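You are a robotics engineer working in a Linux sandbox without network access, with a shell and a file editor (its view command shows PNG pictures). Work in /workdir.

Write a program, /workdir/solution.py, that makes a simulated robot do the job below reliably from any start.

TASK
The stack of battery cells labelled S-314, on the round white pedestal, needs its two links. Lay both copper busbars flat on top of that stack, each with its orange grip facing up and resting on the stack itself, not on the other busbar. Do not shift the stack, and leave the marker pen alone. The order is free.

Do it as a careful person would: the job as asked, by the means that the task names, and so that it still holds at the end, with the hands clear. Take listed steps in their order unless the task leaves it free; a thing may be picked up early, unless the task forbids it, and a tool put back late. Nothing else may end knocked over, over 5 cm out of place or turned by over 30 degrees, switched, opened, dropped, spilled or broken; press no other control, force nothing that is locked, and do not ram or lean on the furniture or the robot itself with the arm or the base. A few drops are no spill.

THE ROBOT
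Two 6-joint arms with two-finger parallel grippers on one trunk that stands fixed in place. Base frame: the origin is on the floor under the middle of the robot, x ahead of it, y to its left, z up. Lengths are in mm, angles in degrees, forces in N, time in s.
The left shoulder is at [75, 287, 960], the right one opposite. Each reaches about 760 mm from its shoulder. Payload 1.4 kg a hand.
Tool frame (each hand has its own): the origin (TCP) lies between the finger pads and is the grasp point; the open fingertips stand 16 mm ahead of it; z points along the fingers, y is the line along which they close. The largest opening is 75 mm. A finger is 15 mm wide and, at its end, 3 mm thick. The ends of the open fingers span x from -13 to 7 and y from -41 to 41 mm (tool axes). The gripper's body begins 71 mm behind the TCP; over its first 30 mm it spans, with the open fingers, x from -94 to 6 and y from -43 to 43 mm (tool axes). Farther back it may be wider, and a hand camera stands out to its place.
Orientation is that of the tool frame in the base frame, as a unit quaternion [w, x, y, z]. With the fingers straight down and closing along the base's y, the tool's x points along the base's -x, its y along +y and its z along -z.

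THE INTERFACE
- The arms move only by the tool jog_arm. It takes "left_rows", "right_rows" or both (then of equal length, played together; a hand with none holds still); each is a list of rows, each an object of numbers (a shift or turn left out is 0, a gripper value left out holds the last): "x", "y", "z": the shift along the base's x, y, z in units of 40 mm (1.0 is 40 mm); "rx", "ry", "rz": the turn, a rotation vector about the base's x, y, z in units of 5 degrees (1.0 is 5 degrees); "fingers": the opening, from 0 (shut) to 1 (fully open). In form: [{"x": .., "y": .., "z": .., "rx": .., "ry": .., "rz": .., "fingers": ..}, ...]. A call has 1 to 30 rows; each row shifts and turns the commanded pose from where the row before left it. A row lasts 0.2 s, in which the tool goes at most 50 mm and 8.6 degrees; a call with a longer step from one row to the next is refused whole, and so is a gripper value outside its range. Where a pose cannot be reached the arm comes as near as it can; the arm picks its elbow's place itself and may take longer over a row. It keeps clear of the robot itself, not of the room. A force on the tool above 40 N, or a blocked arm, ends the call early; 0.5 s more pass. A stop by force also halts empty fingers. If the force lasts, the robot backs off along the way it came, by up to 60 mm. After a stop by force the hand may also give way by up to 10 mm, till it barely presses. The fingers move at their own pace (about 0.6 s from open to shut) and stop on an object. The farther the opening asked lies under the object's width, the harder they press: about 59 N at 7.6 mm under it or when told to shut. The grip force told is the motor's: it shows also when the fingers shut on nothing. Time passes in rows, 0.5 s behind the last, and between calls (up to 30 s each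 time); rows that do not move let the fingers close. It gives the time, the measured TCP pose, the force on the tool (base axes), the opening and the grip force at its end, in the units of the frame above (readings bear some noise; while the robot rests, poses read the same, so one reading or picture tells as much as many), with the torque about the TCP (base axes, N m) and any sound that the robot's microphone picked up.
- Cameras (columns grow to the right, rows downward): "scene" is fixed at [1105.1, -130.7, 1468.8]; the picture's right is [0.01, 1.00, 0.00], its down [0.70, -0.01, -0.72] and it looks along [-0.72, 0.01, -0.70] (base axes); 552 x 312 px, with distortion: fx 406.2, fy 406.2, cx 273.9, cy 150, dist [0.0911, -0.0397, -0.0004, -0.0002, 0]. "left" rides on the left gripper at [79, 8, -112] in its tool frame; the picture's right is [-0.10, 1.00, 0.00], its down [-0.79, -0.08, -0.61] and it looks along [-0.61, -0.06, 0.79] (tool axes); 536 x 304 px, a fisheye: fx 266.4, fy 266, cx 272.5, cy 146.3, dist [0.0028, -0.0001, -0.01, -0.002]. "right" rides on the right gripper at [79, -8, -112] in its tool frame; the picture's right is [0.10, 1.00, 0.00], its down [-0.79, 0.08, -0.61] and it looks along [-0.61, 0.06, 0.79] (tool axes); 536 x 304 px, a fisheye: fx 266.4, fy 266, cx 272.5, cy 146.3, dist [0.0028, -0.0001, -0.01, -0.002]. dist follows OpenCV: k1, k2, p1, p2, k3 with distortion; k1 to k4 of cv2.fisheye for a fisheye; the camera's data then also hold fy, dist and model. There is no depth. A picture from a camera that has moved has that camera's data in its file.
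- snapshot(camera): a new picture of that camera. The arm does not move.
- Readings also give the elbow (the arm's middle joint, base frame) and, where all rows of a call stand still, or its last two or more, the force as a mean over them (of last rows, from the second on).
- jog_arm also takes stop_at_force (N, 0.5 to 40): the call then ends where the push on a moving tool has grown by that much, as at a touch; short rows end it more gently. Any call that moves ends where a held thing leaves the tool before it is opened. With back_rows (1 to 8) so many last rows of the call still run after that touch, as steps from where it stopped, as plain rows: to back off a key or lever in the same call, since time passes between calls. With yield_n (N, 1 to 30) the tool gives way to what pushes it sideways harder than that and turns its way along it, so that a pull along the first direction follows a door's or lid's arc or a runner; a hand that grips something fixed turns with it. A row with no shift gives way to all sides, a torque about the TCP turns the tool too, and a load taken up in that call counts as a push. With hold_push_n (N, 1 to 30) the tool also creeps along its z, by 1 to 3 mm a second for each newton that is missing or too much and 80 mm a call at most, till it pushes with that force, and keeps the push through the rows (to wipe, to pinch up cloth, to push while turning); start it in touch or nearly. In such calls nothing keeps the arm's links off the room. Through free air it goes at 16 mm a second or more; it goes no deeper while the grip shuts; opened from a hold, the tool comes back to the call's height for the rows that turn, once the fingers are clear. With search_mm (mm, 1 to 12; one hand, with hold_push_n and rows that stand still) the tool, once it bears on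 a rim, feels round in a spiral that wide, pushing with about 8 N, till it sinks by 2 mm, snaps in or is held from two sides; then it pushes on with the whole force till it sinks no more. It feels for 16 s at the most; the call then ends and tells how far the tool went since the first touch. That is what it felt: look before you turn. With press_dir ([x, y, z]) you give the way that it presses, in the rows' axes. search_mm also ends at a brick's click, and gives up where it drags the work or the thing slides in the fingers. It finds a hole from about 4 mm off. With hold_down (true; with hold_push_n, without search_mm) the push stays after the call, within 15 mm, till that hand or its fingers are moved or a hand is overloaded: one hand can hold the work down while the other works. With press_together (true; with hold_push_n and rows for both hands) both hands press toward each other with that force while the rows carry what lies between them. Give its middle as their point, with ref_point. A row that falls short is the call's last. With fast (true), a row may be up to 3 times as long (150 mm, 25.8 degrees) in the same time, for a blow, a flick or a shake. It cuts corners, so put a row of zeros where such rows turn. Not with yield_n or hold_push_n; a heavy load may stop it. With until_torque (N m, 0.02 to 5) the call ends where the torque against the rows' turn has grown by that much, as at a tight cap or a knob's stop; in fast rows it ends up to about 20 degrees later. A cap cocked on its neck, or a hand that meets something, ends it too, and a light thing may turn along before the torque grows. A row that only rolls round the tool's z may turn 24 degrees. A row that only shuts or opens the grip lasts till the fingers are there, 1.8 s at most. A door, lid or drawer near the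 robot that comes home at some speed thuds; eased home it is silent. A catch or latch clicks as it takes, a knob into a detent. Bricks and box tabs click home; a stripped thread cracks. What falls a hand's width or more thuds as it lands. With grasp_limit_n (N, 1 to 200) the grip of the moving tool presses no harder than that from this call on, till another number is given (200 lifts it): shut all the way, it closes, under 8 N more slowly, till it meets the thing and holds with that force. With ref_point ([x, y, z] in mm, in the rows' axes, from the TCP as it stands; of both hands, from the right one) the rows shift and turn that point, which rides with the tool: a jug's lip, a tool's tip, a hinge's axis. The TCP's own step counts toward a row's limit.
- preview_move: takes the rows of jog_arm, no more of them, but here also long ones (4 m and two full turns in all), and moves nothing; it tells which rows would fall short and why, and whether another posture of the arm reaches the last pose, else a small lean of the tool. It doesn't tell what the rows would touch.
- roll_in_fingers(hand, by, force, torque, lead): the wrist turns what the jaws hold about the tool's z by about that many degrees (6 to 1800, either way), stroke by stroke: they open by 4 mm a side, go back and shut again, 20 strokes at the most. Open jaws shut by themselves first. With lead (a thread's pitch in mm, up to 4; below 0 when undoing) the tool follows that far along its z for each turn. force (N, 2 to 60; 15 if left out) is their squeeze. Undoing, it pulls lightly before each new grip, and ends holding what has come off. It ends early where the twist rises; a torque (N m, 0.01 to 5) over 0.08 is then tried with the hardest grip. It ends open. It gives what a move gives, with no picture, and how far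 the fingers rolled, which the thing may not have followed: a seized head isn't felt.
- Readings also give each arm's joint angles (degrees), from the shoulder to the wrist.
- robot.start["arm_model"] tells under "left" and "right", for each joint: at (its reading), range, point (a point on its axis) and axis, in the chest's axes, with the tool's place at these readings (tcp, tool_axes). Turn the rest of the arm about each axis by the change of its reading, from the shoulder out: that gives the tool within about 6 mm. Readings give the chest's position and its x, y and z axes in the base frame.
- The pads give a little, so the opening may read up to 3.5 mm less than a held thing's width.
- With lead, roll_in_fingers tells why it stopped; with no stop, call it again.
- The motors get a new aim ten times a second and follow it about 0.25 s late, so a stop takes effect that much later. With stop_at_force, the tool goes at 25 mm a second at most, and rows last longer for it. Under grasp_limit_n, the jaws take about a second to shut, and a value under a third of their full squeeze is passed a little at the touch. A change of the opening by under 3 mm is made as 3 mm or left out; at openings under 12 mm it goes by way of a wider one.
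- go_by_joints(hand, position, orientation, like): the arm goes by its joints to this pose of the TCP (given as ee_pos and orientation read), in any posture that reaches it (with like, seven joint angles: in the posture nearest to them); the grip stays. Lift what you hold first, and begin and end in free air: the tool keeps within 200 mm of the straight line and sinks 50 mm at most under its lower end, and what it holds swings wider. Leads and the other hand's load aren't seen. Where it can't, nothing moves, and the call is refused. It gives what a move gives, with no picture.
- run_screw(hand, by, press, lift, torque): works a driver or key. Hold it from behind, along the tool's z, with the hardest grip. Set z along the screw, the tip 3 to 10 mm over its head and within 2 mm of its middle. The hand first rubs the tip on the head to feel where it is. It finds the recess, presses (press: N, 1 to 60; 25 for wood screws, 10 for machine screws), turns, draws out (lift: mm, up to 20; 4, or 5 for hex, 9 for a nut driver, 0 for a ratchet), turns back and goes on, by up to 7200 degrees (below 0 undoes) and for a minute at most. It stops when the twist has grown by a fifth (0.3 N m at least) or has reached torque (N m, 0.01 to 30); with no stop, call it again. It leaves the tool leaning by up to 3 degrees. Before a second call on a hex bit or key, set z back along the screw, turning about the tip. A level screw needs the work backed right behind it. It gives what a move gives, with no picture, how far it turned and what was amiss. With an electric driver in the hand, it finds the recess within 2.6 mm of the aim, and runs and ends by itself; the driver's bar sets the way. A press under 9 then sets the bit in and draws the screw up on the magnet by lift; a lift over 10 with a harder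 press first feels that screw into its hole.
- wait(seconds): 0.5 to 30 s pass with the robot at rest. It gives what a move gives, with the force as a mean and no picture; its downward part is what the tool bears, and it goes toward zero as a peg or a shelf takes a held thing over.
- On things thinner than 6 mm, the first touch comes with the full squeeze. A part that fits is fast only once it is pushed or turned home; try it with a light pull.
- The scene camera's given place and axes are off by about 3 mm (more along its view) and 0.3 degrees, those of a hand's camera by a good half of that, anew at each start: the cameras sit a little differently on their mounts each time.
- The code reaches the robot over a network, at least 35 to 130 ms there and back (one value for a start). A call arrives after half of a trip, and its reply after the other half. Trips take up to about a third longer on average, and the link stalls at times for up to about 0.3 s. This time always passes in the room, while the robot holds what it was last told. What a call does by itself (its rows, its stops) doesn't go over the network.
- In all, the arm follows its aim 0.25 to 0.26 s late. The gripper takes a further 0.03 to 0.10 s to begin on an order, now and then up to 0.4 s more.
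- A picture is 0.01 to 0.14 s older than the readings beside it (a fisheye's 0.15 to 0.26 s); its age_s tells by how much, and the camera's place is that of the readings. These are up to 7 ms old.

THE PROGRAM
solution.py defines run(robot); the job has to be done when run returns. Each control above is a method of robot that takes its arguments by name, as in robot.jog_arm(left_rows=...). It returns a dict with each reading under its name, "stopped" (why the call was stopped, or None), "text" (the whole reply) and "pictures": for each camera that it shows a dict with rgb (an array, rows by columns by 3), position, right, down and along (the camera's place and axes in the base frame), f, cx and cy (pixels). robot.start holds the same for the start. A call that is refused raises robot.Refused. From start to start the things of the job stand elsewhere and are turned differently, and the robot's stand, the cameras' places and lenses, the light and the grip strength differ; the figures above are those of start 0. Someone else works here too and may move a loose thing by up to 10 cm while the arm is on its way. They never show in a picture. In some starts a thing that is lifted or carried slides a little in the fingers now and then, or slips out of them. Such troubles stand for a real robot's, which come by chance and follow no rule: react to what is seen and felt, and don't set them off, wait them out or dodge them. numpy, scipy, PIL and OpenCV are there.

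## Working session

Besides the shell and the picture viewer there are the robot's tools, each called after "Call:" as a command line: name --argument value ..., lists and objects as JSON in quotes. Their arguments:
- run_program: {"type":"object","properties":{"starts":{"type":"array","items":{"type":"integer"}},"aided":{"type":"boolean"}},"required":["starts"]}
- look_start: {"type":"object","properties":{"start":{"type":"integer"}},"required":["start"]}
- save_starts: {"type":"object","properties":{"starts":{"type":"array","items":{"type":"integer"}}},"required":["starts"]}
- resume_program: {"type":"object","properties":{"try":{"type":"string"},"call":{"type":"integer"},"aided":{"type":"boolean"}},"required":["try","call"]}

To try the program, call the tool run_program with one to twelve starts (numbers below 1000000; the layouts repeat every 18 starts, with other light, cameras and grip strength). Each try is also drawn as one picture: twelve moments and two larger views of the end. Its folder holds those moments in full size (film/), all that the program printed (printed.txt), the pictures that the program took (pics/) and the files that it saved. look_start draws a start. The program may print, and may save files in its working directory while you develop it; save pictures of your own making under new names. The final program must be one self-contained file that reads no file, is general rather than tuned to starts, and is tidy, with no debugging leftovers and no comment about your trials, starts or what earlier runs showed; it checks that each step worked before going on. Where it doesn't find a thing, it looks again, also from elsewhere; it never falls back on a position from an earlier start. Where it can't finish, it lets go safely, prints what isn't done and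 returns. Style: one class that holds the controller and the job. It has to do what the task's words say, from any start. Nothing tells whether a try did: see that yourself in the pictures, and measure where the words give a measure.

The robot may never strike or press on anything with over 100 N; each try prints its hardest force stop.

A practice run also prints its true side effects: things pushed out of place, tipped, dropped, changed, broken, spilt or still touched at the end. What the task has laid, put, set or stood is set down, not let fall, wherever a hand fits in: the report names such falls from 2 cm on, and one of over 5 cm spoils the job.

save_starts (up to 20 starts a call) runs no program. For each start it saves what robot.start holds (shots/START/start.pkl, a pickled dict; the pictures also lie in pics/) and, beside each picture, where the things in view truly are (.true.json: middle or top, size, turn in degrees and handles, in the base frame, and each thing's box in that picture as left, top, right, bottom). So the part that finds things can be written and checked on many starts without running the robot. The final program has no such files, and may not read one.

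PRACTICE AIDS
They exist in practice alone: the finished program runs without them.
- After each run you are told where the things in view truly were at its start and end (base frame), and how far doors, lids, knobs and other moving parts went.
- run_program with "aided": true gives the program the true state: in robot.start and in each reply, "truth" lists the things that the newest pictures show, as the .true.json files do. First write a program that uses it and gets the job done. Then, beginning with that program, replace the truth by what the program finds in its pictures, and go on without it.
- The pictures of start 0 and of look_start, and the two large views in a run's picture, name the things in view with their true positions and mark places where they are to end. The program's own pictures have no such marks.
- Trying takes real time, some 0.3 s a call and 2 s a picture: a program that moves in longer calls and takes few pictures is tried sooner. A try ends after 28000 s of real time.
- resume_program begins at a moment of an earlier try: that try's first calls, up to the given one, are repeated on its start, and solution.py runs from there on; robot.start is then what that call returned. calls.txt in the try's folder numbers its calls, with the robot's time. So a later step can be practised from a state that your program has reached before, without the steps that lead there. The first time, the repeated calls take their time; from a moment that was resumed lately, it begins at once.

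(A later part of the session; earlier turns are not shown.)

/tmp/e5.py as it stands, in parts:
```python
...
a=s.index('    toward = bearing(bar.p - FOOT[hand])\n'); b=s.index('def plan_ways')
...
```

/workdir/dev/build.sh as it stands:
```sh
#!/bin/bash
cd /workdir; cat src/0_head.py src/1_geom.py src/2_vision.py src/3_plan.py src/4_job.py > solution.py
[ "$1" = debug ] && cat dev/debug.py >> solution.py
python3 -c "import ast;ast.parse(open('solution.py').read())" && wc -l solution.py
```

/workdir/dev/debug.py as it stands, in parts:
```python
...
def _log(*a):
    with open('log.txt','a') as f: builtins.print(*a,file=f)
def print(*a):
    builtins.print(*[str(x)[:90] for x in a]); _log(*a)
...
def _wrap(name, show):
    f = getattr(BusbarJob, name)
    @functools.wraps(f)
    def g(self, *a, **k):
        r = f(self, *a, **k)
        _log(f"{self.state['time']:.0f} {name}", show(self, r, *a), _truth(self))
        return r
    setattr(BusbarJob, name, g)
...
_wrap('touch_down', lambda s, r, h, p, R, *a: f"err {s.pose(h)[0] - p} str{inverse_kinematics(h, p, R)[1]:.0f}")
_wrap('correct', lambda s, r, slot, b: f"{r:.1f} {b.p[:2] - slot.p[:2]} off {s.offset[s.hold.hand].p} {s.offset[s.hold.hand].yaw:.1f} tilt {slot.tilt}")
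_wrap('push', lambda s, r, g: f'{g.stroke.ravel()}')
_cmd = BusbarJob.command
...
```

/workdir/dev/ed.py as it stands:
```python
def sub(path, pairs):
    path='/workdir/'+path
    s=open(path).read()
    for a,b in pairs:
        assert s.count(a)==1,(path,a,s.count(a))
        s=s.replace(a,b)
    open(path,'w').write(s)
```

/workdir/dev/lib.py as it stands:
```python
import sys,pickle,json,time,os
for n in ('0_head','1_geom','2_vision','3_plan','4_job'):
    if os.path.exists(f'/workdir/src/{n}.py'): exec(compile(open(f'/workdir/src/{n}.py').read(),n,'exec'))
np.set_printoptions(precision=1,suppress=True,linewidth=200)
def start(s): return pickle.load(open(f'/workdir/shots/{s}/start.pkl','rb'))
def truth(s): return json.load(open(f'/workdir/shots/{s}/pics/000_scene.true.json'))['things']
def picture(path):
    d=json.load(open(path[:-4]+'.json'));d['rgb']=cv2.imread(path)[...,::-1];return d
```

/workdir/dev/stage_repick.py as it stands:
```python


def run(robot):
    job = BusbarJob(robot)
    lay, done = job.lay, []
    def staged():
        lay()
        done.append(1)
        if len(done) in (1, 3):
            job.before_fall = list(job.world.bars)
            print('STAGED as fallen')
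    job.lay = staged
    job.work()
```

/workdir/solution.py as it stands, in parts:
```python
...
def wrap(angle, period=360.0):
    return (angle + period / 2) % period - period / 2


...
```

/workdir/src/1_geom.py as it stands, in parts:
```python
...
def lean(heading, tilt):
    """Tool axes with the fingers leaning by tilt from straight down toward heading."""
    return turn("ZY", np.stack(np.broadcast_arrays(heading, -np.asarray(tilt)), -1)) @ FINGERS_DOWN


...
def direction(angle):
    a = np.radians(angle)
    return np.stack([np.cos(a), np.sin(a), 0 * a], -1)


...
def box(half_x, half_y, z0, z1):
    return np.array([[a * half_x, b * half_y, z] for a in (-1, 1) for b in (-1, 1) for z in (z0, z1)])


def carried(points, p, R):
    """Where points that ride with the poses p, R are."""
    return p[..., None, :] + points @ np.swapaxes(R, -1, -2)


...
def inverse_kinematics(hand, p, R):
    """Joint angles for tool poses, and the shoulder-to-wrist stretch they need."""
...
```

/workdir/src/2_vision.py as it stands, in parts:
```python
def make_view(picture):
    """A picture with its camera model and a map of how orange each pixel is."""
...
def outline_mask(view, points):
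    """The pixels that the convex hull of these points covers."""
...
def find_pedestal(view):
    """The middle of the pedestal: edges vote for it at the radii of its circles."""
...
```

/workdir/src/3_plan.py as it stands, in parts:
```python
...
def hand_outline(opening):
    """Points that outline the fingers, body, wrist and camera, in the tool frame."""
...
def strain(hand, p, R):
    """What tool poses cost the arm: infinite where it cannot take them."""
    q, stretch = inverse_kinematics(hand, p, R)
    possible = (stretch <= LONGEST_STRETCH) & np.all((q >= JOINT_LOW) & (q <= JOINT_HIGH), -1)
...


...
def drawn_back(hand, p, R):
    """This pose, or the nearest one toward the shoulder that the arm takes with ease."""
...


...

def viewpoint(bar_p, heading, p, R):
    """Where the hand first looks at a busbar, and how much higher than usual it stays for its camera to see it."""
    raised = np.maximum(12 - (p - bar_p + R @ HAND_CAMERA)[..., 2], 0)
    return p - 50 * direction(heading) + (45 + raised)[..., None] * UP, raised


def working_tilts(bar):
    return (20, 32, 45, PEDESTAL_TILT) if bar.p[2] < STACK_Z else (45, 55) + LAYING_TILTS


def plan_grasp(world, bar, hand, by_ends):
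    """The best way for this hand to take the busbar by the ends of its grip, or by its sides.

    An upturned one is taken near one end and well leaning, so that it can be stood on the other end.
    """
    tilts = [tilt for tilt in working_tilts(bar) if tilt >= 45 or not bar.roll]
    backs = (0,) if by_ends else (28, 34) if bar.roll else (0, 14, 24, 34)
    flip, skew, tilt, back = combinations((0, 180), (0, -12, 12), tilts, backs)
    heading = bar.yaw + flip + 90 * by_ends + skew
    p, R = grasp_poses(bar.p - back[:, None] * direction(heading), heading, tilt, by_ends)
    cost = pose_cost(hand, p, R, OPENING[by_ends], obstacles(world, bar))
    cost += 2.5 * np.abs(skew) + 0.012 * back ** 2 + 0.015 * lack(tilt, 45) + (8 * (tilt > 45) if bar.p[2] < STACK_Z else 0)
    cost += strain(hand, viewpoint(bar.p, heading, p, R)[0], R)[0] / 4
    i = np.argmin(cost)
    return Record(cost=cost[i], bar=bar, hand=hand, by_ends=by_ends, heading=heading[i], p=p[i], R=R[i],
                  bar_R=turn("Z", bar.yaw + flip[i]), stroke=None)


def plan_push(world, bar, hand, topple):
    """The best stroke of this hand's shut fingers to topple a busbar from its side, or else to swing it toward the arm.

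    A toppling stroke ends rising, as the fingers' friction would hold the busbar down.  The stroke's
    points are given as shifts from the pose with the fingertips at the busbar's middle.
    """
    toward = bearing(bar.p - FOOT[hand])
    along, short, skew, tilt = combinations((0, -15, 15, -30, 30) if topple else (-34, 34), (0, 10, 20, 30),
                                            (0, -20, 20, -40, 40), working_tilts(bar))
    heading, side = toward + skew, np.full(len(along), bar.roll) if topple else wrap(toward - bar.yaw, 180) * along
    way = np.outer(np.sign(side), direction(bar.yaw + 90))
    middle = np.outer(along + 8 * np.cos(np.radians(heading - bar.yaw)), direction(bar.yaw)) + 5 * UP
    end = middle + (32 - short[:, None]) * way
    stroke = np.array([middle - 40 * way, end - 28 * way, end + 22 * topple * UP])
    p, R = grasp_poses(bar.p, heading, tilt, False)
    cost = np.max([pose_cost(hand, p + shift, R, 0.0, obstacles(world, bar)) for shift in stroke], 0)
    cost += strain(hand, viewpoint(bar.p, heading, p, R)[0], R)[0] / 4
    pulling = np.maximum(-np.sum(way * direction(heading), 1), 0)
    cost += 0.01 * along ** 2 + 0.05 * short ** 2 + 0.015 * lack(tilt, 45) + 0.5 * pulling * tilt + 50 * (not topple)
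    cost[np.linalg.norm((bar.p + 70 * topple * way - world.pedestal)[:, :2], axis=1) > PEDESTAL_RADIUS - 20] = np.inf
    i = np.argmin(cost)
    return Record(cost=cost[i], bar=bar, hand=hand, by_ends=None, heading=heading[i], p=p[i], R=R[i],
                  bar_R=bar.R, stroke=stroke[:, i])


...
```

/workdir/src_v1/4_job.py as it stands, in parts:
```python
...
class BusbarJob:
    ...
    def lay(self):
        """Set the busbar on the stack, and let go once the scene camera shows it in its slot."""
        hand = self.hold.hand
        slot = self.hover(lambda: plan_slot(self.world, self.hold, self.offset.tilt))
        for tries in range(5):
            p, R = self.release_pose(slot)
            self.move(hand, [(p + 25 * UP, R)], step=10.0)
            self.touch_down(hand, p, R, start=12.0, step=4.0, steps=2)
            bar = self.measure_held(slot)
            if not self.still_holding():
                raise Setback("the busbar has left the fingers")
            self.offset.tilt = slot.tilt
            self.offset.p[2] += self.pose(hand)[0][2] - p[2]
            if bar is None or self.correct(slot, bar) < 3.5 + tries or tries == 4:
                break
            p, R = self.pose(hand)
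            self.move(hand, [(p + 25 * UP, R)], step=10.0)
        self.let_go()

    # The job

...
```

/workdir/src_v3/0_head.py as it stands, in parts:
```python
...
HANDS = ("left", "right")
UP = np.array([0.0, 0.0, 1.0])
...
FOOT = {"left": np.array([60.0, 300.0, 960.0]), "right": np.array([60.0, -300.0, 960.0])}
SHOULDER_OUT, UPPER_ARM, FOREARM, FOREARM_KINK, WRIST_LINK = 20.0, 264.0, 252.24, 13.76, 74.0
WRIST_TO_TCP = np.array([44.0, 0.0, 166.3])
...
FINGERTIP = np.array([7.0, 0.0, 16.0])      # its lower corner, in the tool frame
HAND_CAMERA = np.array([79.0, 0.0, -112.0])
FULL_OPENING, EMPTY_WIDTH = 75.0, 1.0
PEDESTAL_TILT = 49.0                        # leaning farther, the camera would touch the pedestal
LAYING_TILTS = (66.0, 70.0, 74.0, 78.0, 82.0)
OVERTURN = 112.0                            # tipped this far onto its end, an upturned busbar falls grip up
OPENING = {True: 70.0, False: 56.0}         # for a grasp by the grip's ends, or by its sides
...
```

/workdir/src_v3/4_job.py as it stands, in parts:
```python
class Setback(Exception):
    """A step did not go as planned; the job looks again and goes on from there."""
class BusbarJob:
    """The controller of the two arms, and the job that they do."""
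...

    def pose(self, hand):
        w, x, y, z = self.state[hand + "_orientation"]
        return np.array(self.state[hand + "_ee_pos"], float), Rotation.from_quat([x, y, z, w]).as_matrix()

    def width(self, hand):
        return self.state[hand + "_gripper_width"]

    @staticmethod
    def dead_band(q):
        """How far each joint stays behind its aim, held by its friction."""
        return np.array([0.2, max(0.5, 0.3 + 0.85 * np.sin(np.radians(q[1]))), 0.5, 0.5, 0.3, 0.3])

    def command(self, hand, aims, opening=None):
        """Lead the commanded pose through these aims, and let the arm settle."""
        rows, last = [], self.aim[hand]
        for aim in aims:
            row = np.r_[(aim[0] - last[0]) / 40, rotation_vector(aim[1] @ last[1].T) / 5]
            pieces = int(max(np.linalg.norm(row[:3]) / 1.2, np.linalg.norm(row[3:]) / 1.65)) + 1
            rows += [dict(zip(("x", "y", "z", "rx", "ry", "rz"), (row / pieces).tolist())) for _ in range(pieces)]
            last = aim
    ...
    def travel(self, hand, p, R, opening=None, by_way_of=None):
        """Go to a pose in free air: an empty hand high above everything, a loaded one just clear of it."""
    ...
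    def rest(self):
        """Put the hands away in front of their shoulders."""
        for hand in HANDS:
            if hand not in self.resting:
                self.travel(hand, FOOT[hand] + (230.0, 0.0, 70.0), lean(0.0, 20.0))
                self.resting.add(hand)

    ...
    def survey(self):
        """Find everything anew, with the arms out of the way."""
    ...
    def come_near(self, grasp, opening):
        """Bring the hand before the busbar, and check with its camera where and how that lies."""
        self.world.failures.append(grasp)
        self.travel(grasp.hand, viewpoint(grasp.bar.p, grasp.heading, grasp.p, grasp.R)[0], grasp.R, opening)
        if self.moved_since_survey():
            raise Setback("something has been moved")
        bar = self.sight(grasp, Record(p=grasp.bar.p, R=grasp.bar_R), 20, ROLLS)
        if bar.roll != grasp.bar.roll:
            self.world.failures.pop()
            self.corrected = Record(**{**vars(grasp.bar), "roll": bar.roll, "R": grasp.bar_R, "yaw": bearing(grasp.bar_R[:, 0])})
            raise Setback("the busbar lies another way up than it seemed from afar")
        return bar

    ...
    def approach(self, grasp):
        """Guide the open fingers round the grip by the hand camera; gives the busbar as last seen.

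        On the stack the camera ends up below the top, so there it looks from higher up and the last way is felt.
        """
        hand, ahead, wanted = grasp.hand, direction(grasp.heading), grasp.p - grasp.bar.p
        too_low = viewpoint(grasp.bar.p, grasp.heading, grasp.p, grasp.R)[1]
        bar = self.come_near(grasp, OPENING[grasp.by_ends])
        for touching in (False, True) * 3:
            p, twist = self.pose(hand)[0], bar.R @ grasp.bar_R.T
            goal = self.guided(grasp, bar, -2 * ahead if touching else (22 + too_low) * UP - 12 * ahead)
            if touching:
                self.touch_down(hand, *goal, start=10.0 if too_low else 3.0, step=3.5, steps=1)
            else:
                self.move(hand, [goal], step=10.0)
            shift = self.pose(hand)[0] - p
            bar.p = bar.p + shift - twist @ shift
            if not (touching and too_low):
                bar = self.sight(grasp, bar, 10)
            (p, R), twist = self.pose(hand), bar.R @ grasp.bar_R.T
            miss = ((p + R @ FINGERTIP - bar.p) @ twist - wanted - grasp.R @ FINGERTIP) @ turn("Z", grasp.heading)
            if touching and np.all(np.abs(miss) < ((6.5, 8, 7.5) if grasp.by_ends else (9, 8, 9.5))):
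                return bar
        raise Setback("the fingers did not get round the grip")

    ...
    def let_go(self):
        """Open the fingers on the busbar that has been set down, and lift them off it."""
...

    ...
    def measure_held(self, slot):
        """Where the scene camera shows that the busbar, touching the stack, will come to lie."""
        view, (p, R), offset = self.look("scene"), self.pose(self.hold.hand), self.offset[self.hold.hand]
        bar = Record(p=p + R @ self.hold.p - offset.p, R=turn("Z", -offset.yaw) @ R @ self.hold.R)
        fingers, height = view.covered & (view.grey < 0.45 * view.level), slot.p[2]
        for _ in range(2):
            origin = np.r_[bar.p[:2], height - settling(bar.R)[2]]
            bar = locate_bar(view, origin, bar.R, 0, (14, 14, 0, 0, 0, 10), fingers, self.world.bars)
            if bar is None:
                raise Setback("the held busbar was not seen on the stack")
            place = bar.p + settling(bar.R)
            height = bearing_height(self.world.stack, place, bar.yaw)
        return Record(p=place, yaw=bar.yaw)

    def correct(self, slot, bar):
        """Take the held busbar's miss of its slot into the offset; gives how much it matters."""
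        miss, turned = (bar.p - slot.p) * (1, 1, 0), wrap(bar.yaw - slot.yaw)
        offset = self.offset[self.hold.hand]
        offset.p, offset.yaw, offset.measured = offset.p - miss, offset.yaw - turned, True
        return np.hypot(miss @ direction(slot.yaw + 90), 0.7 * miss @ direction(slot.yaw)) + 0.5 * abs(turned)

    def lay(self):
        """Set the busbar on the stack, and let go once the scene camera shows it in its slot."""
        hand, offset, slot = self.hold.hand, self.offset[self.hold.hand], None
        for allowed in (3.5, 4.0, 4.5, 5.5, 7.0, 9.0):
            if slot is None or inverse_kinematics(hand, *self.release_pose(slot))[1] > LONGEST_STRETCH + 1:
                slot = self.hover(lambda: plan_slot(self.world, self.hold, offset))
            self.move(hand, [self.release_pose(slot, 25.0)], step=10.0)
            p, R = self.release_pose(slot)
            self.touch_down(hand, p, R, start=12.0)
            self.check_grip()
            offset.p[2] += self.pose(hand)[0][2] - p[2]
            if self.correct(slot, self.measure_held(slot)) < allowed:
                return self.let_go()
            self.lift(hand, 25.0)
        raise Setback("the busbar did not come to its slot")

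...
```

View /workdir/m0.png

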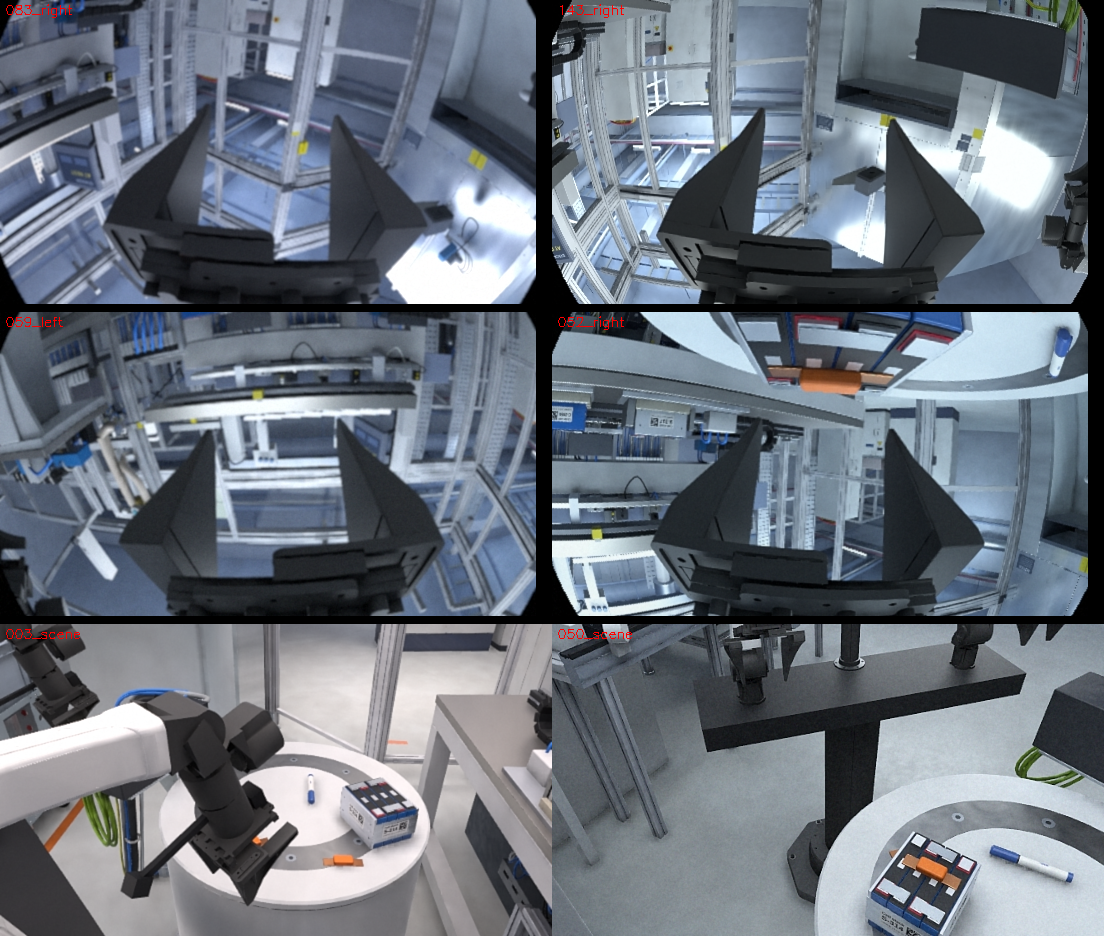

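```bash
cd /workdir && cat > /tmp/rest.py <<'EOF'
exec(open('/workdir/dev/lib.py').read())
import glob
def arm_mask(v,hand,p,R):
    q=inverse_kinematics(hand,p,R)[0];d=direction(q[0]);a=np.radians([q[1],q[1]+q[2]-FOREARM_KINK])
    s=FOOT[hand]+20*d;e=s+UPPER_ARM*(np.sin(a[0])*d+np.cos(a[0])*UP);w=e+FOREARM*(np.sin(a[1])*d+np.cos(a[1])*UP)
    ball=box(35,35,-35,35)
    m=outline_mask(v,carried(hand_outline(75.),p,R))
    for A,B in ((s,e),(e,w),(w,p-R@WRIST_TO_TCP)): m|=outline_mask(v,np.vstack([A+ball,B+ball]))
    return m
pics=[(s,start(s)['pictures']['scene']) for s in range(116)]+[(int(d.split('start')[1]),picture(d+'/pics/000_scene.png')) for d in glob.glob('/workdir/runs/0[23][09]_start1[234]?')]
ee=np.array([[start(s)[h+'_ee_pos'] for h in HANDS] for s in range(116)]);print(ee.min(0),ee.max(0))
for s,pic in pics:
    v=make_view(pic);ped=find_pedestal(v)
    if ped is None: print(s,'no pedestal');continue
    zone=outline_mask(v,np.vstack([ped+300*direction(np.arange(0,360,20.)),np.array([730,-90,866])+box(150,170,0,0)]))
    for hand in HANDS:
        o=[]
        for r,tilt,z in ((230,20,70),(170,0,60)):
            for sw in (0,-40,40,-70,70):
                p,R=FOOT[hand]+r*direction(float(sw))+z*UP,lean(float(sw),float(tilt))
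                o.append((arm_mask(v,hand,p,R)&zone).sum()/zone.sum())
        if o[0]>0.003: print(s,hand,v.position,np.round(np.array(o)*100))
EOF
python3 /tmp/rest.py
```

```text
[[ 246.1   59.5 1019.3]
 [ 246.7 -472.4 1019.1]] [[ 306.4  474.8 1023.4]
 [ 321.5  -64.5 1025.7]]
62 right [ -49.3 -717.9 1905.3] [14.  1.  1.  0.  0. 15.  1.  0.  0.  0.]
77 left [ 145.4  559.  1351.8] [28.  0. 55.  0.  0. 20.  0. 60.  0.  0.]
83 left [ 139.6  659.  1742.5] [2. 0. 0. 0. 0. 2. 0. 0. 0. 0.]
96 left [ 197.1  567.4 1326.8] [18.  0. 24.  0.  0. 10.  0. 21.  0.  0.]
99 left [  66.7  601.6 1773.6] [3. 0. 0. 0. 0. 5. 0. 0. 0. 0.]
138 right [  59.4 -647.6 1453.8] [37. 55.  0.  8.  0. 31. 59.  0. 10.  0.]
```

```bash
cd /workdir && sed -e 's/for r,tilt,z in ((230,20,70),(170,0,60)):/for r,tilt,z in ((230,20,70),(190,10,70)):/' -e 's/for sw in (0,-40,40,-70,70):/for sw in -np.sign(FOOT[hand][1])*np.array([40,30,50,0]):/' -e 's/if o\[0\]>0.003/if max(o)>0.003/' /tmp/rest.py > /tmp/rest2.py && python3 /tmp/rest2.py
```

```text
[[ 246.1   59.5 1019.3]
 [ 246.7 -472.4 1019.1]] [[ 306.4  474.8 1023.4]
 [ 321.5  -64.5 1025.7]]
62 right [ -49.3 -717.9 1905.3] [ 1.  5.  0. 14.  0.  4.  0. 13.]
77 left [ 145.4  559.  1351.8] [ 0.  0.  0. 28.  0.  0.  0. 20.]
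83 left [ 139.6  659.  1742.5] [0. 0. 0. 2. 0. 0. 0. 0.]
96 left [ 197.1  567.4 1326.8] [ 0.  0.  0. 18.  0.  0.  0. 10.]
99 left [  66.7  601.6 1773.6] [0. 0. 0. 3. 0. 0. 0. 2.]
138 right [  59.4 -647.6 1453.8] [ 0.  4.  0. 37.  0.  2.  0. 31.]
```

```bash
cd /workdir && python3 - <<'EOF'
exec(open('dev/ed.py').read())
sub('src/0_head.py',[('''LAYING_TILTS =''','''LOOKING_TILT = 55.0                         # leaning farther, the camera looks over what lies before the fingers
LAYING_TILTS =''')])
sub('src/3_plan.py',[('''def viewpoint(bar_p, heading, p, R):
    """Where the hand first looks at a busbar, and how much higher than usual it stays for its camera to see it."""
    raised = np.maximum(12 - (p - bar_p + R @ HAND_CAMERA)[..., 2], 0)
    return p - 50 * direction(heading) + (45 + raised)[..., None] * UP, raised
''','''def viewpoint(p, heading):
    """From where the hand first looks at a busbar that it will work on at p."""
    return p - 50 * direction(heading) + 45 * UP
'''),
('''else (45, 55) + LAYING_TILTS''','''else (45, LOOKING_TILT) + LAYING_TILTS'''),
('''    cost += strain(hand, viewpoint(bar.p, heading, p, R)[0], R)[0] / 4
    i = np.argmin(cost)
    return Record(cost=cost[i], bar=bar, hand=hand, by_ends=by_ends, heading=heading[i], p=p[i], R=R[i],
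''','''    cost += strain(hand, viewpoint(p, heading), R)[0] / 4
    i = np.argmin(cost)
    return Record(cost=cost[i], bar=bar, hand=hand, by_ends=by_ends, heading=heading[i], tilt=tilt[i], p=p[i], R=R[i],
'''),
('''    cost += strain(hand, viewpoint(bar.p, heading, p, R)[0], R)[0] / 4
    pulling''','''    cost += strain(hand, viewpoint(p, heading), R)[0] / 4
    pulling'''),
('''by_ends=None, heading=heading[i], p=p[i]''','''by_ends=None, heading=heading[i], tilt=tilt[i], p=p[i]'''),
])
sub('src/0_head.py',[('''HAND_CAMERA = np.array([79.0, 0.0, -112.0])
''','')])
sub('src/4_job.py',[('''        """Put the hands away in front of their shoulders."""
        for hand in HANDS:
            if hand not in self.resting:
                self.travel(hand, FOOT[hand] + (230.0, 0.0, 70.0), lean(0.0, 20.0))
''','''        """Put the hands away before the chest, where they leave the scene camera's view free."""
        for hand in HANDS:
            if hand not in self.resting:
                heading = -np.sign(FOOT[hand][1]) * 42.0
                self.travel(hand, FOOT[hand] + 215 * direction(heading) + 70 * UP, lean(heading, 15.0))
'''),
('''        self.travel(grasp.hand, viewpoint(grasp.bar.p, grasp.heading, grasp.p, grasp.R)[0], grasp.R, opening)
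''','''        p, R = viewpoint(grasp.p, grasp.heading), grasp.R
        if grasp.tilt > LOOKING_TILT:
            p, R = drawn_back(grasp.hand, p + 15 * UP, lean(grasp.heading, LOOKING_TILT - 3))
        self.travel(grasp.hand, p, R, opening)
'''),
('''        On the stack the camera ends up below the top, so there it looks from higher up and the last way is felt.
''','''        A hand that has to lean too far for that goes by its first look, and by touch.
'''),
('''        too_low = viewpoint(grasp.bar.p, grasp.heading, grasp.p, grasp.R)[1]
        bar = self.come_near(grasp, OPENING[grasp.by_ends])
''','''        bar, blind = self.come_near(grasp, OPENING[grasp.by_ends]), grasp.tilt > LOOKING_TILT
'''),
('''(22 + too_low) * UP - 12 * ahead)''','''(22 + 10 * blind) * UP - 12 * ahead)'''),
('''start=10.0 if too_low else 3.0''','''start=10.0 if blind else 3.0'''),
('''            if not (touching and too_low):
''','''            if not blind:
'''),
('''        """Where the scene camera shows that the busbar, touching the stack, will come to lie."""
''','''        """Where the scene camera shows that the busbar, touching the stack, will come to lie; None if it is hidden."""
'''),
('''            if bar is None:
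                raise Setback("the held busbar was not seen on the stack")
''','''            if bar is None or bar.seen < 0.45:
                return None
'''),
('''    def correct(self, slot, bar):
        """Take the held busbar's miss of its slot into the offset; gives how much it matters."""
        miss, turned = (bar.p - slot.p) * (1, 1, 0), wrap(bar.yaw - slot.yaw)
        offset = self.offset[self.hold.hand]
''','''    @staticmethod
    def correct(offset, slot, bar):
        """Take a busbar's miss of its slot into the offset; gives how much it matters."""
        miss, turned = (bar.p - slot.p) * (1, 1, 0), wrap(bar.yaw - slot.yaw, 180)
'''),
('''        """Set the busbar on the stack, and let go once the scene camera shows it in its slot."""
''','''        """Set the busbar on the stack, and let go once the scene camera shows it in its slot.

        Where the hand hides it, it goes by the arm's readings, and is checked once the hand is away.
        """
'''),
('''            if self.correct(slot, self.measure_held(slot)) < allowed:
                return self.let_go()
''','''            bar = self.measure_held(slot)
            if bar is None:
                self.let_go()
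                self.survey()
                bar = min(self.world.bars, key=lambda bar: np.linalg.norm(bar.p - slot.p), default=None)
                if bar and np.linalg.norm(bar.p - slot.p) < 30:
                    self.correct(offset, slot, bar)
                return
            if self.correct(offset, slot, bar) < allowed:
                self.let_go()
                return
'''),
])
sub('dev/debug.py',[('''_wrap('correct', lambda s, r, slot, b: f"{r:.1f} {b.p[:2] - slot.p[:2]} off {s.offset[s.hold.hand].p} {s.offset[s.hold.hand].yaw:.1f} tilt {slot.tilt}")
''','''_cor = BusbarJob.correct
def _co(o, slot, b):
    r = _cor(o, slot, b)
    _log(f"   correct {r:.1f} {b.p[:2] - slot.p[:2]} off {o.p} {o.yaw:.1f} tilt {slot.tilt}")
    return r
BusbarJob.correct = staticmethod(_co)
_lb, _last = locate_bar, [None]
def locate_bar(*a, **k):
    _last[0] = _lb(*a, **k)
    return _last[0]
def _mh(s, r, slot):
    b, T = _last[0], s.state.get('truth') or []
    st = [t for t in T if 'stack' in t['name']]
    if b is None or not st: return 'None'
    mid = b.p + 7 * b.R[:, 2]
    t = min((t for t in T if 'bus' in t['name']), key=lambda t: np.linalg.norm(t['centre'] - mid))
    return f"{'HIDDEN' if r is None else 'ok'} seen {b.seen:.2f} m{b.misfit:.2f} err {(mid - s.world.stack.p - t['centre'] + st[0]['centre'])[:2]} {wrap(b.yaw - t['yaw'], 180):.0f}"
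_wrap('measure_held', _mh)
''')])
EOF
grep -n "HAND_CAMERA\|viewpoint" src/*.py; dev/build.sh debug; cat dev/stage_repick.py >> solution.py
```

```text
src/3_plan.py:70:def viewpoint(p, heading):
src/3_plan.py:91:    cost += strain(hand, viewpoint(p, heading), R)[0] / 4
src/3_plan.py:113:    cost += strain(hand, viewpoint(p, heading), R)[0] / 4
src/4_job.py:243:        p, R = viewpoint(grasp.p, grasp.heading), grasp.R
1352 solution.py
```

Call:
run_program --starts '[138,142,139,140,141,62,77,96]' --aided true

```text
start 138: the program ran to its end; ended at 87 s after 58 calls; force stops 0; side effects: none; picture: runs/031_start138/film.png
truly, at the start (base frame, mm): copper busbar middle [658.0, -218.0, 777.0], turned -43.0 degrees; cell stack middle [821.0, -184.0, 818.0], turned -110.0 degrees; copper busbar middle [540.0, -32.0, 777.0], turned 160.0 degrees
truly, at the end (base frame, mm): copper busbar middle [782.0, -199.0, 872.0], turned -93.0 degrees; cell stack middle [821.0, -184.0, 818.0], turned -110.0 degrees; copper busbar middle [824.0, -193.0, 871.0], turned 89.0 degrees
STAGED as fallen
Both busbars lie on the stack.

start 142: the program ran to its end; ended at 131 s after 84 calls; force stops 0; side effects: none; picture: runs/031_start142/film.png
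truly, at the start (base frame, mm): copper busbar middle [500.0, -63.0, 777.0], turned -20.0 degrees; cell stack middle [716.0, 52.0, 818.0], turned -133.0 degrees; copper busbar middle [536.0, 144.0, 777.0], turned -16.0 degrees
truly, at the end (base frame, mm): copper busbar middle [706.0, 44.0, 868.0], turned -46.0 degrees; cell stack middle [716.0, 52.0, 818.0], turned -133.0 degrees; copper busbar middle [683.0, 10.0, 873.0], turned -43.0 degrees
STAGED as fallen
Setback: something has been moved.
Both busbars lie on the stack.

start 139: the program ran to its end; ended at 268 s after 206 calls; force stops 0; side effects: none; picture: runs/031_start139/film.png
truly, at the start (base frame, mm): copper busbar middle [552.0, -16.0, 777.0], turned -1.0 degrees; cell stack middle [781.0, -27.0, 818.0], turned 20.0 degrees; copper busbar middle [513.0, 144.0, 777.0], turned -105.0 degrees
truly, at the end (base frame, mm): copper busbar middle [732.0, -43.0, 873.0], turned -70.0 degrees; cell stack middle [781.0, -27.0, 818.0], turned 20.0 degrees; copper busbar middle [769.0, -34.0, 868.0], turned -72.0 degrees
STAGED as fallen
STAGED as fallen
Both busbars lie on the stack.

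start 140: the program ran to its end; ended at 303 s after 213 calls; force stops 0; side effects: none; picture: runs/031_start140/film.png
truly, at the start (base frame, mm): copper busbar middle [610.0, -61.0, 777.0], turned -125.0 degrees; cell stack middle [704.0, -149.0, 818.0], turned 54.0 degrees; copper busbar middle [550.0, 115.0, 777.0], turned 118.0 degrees
truly, at the end (base frame, mm): copper busbar middle [688.0, -167.0, 868.0], turned 136.0 degrees; cell stack middle [704.0, -149.0, 818.0], turned 54.0 degrees; copper busbar middle [715.0, -134.0, 868.0], turned 139.0 degrees
Setback: the busbar is not where it was seen.
STAGED as fallen
STAGED as fallen
Setback: the fingers did not get round the grip.
Both busbars lie on the stack.

start 141: the program ran to its end; ended at 319 s after 232 calls; force stops 0; side effects: none; picture: runs/031_start141/film.png
truly, at the start (base frame, mm): copper busbar middle [509.0, -71.0, 777.0], turned -100.0 degrees; cell stack middle [678.0, -141.0, 818.0], turned 126.0 degrees; copper busbar middle [445.0, 72.0, 777.0], turned 94.0 degrees
truly, at the end (base frame, mm): copper busbar middle [644.0, -102.0, 873.0], turned -144.0 degrees; cell stack middle [678.0, -141.0, 818.0], turned 126.0 degrees; copper busbar middle [674.0, -131.0, 868.0], turned 37.0 degrees
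Setback: something has been moved.
STAGED as fallen
STAGED as fallen
Setback: the fingers did not get round the grip.
Setback: the fingers did not close on the grip.
Both busbars lie on the stack.

start 62: the program ran to its end; ended at 476 s after 340 calls; force stops 0; side effects: busbar tipped; busbar was dropped, not set down; copper busbar was let fall 5 cm into its place; picture: runs/031_start62/film.png
truly, at the start (base frame, mm): copper busbar middle [537.0, -99.0, 777.0], turned -158.0 degrees; cell stack middle [760.0, -70.0, 818.0], turned -141.0 degrees; copper busbar middle [624.0, 116.0, 777.0], turned -135.0 degrees
truly, at the end (base frame, mm): 
Setback: the busbar is not where it was seen.
Setback: stopped in row 16 (right hand): the held thing left the tool; the commanded pose 
Setback: stopped in row 5 (right hand): the held thing left the tool; the commanded pose i
Setback: stopped in row 6 (right hand): the held thing left the tool; the commanded pose i
Setback: the busbar lies another way up than it seemed from afar.
Setback: the fingers did not get round the grip.
Setback: stopped in row 6 (right hand): the held thing left the tool; the commanded pose i
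Setback: the busbar lies another way up than it seemed from afar.
Setback: the fingers did not get round the grip.
Setback: the fingers did not get round the grip.
Setback: the busbar lies another way up than it seemed from afar.
Setback: the fingers did not get round the grip.
Setback: the fingers did not get round the grip.
Setback: the fingers did not get round the grip.
Not done: 2 of the two busbars not seen lying on the stack (the fingers did not get round

start 77: the program ran to its end; ended at 395 s after 253 calls; force stops 0; side effects: none; picture: runs/031_start77/film.png
truly, at the start (base frame, mm): copper busbar middle [670.0, 50.0, 777.0], turned 23.0 degrees; cell stack middle [786.0, -48.0, 818.0], turned -134.0 degrees; copper busbar middle [508.0, 44.0, 777.0], turned -121.0 degrees
truly, at the end (base frame, mm): copper busbar middle [733.0, -54.0, 873.0], turned 115.0 degrees; cell stack middle [790.0, -47.0, 818.0], turned -135.0 degrees; copper busbar middle [776.0, -50.0, 868.0], turned -55.0 degrees
STAGED as fallen
STAGED as fallen
Setback: the fingers did not close on the grip.
Setback: the fingers did not close on the grip.
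Setback: the fingers did not close on the grip.
Setback: the fingers did not close on the grip.
Setback: the fingers did not get round the grip.
Setback: the fingers did not close on the grip.
Not done: 1 of the two busbars not seen lying on the stack (the fingers did not close on t

start 96: the program ran to its end; ended at 262 s after 215 calls; force stops 0; side effects: none; picture: runs/031_start96/film.png
truly, at the start (base frame, mm): copper busbar middle [472.0, -37.0, 777.0], turned -2.0 degrees; cell stack middle [692.0, -27.0, 818.0], turned 27.0 degrees; copper busbar middle [537.0, 59.0, 777.0], turned 85.0 degrees
truly, at the end (base frame, mm): copper busbar middle [675.0, -36.0, 868.0], turned -80.0 degrees; cell stack middle [692.0, -27.0, 818.0], turned 27.0 degrees; copper busbar middle [710.0, -15.0, 868.0], turned 112.0 degrees
STAGED as fallen
STAGED as fallen
Both busbars lie on the stack.
```

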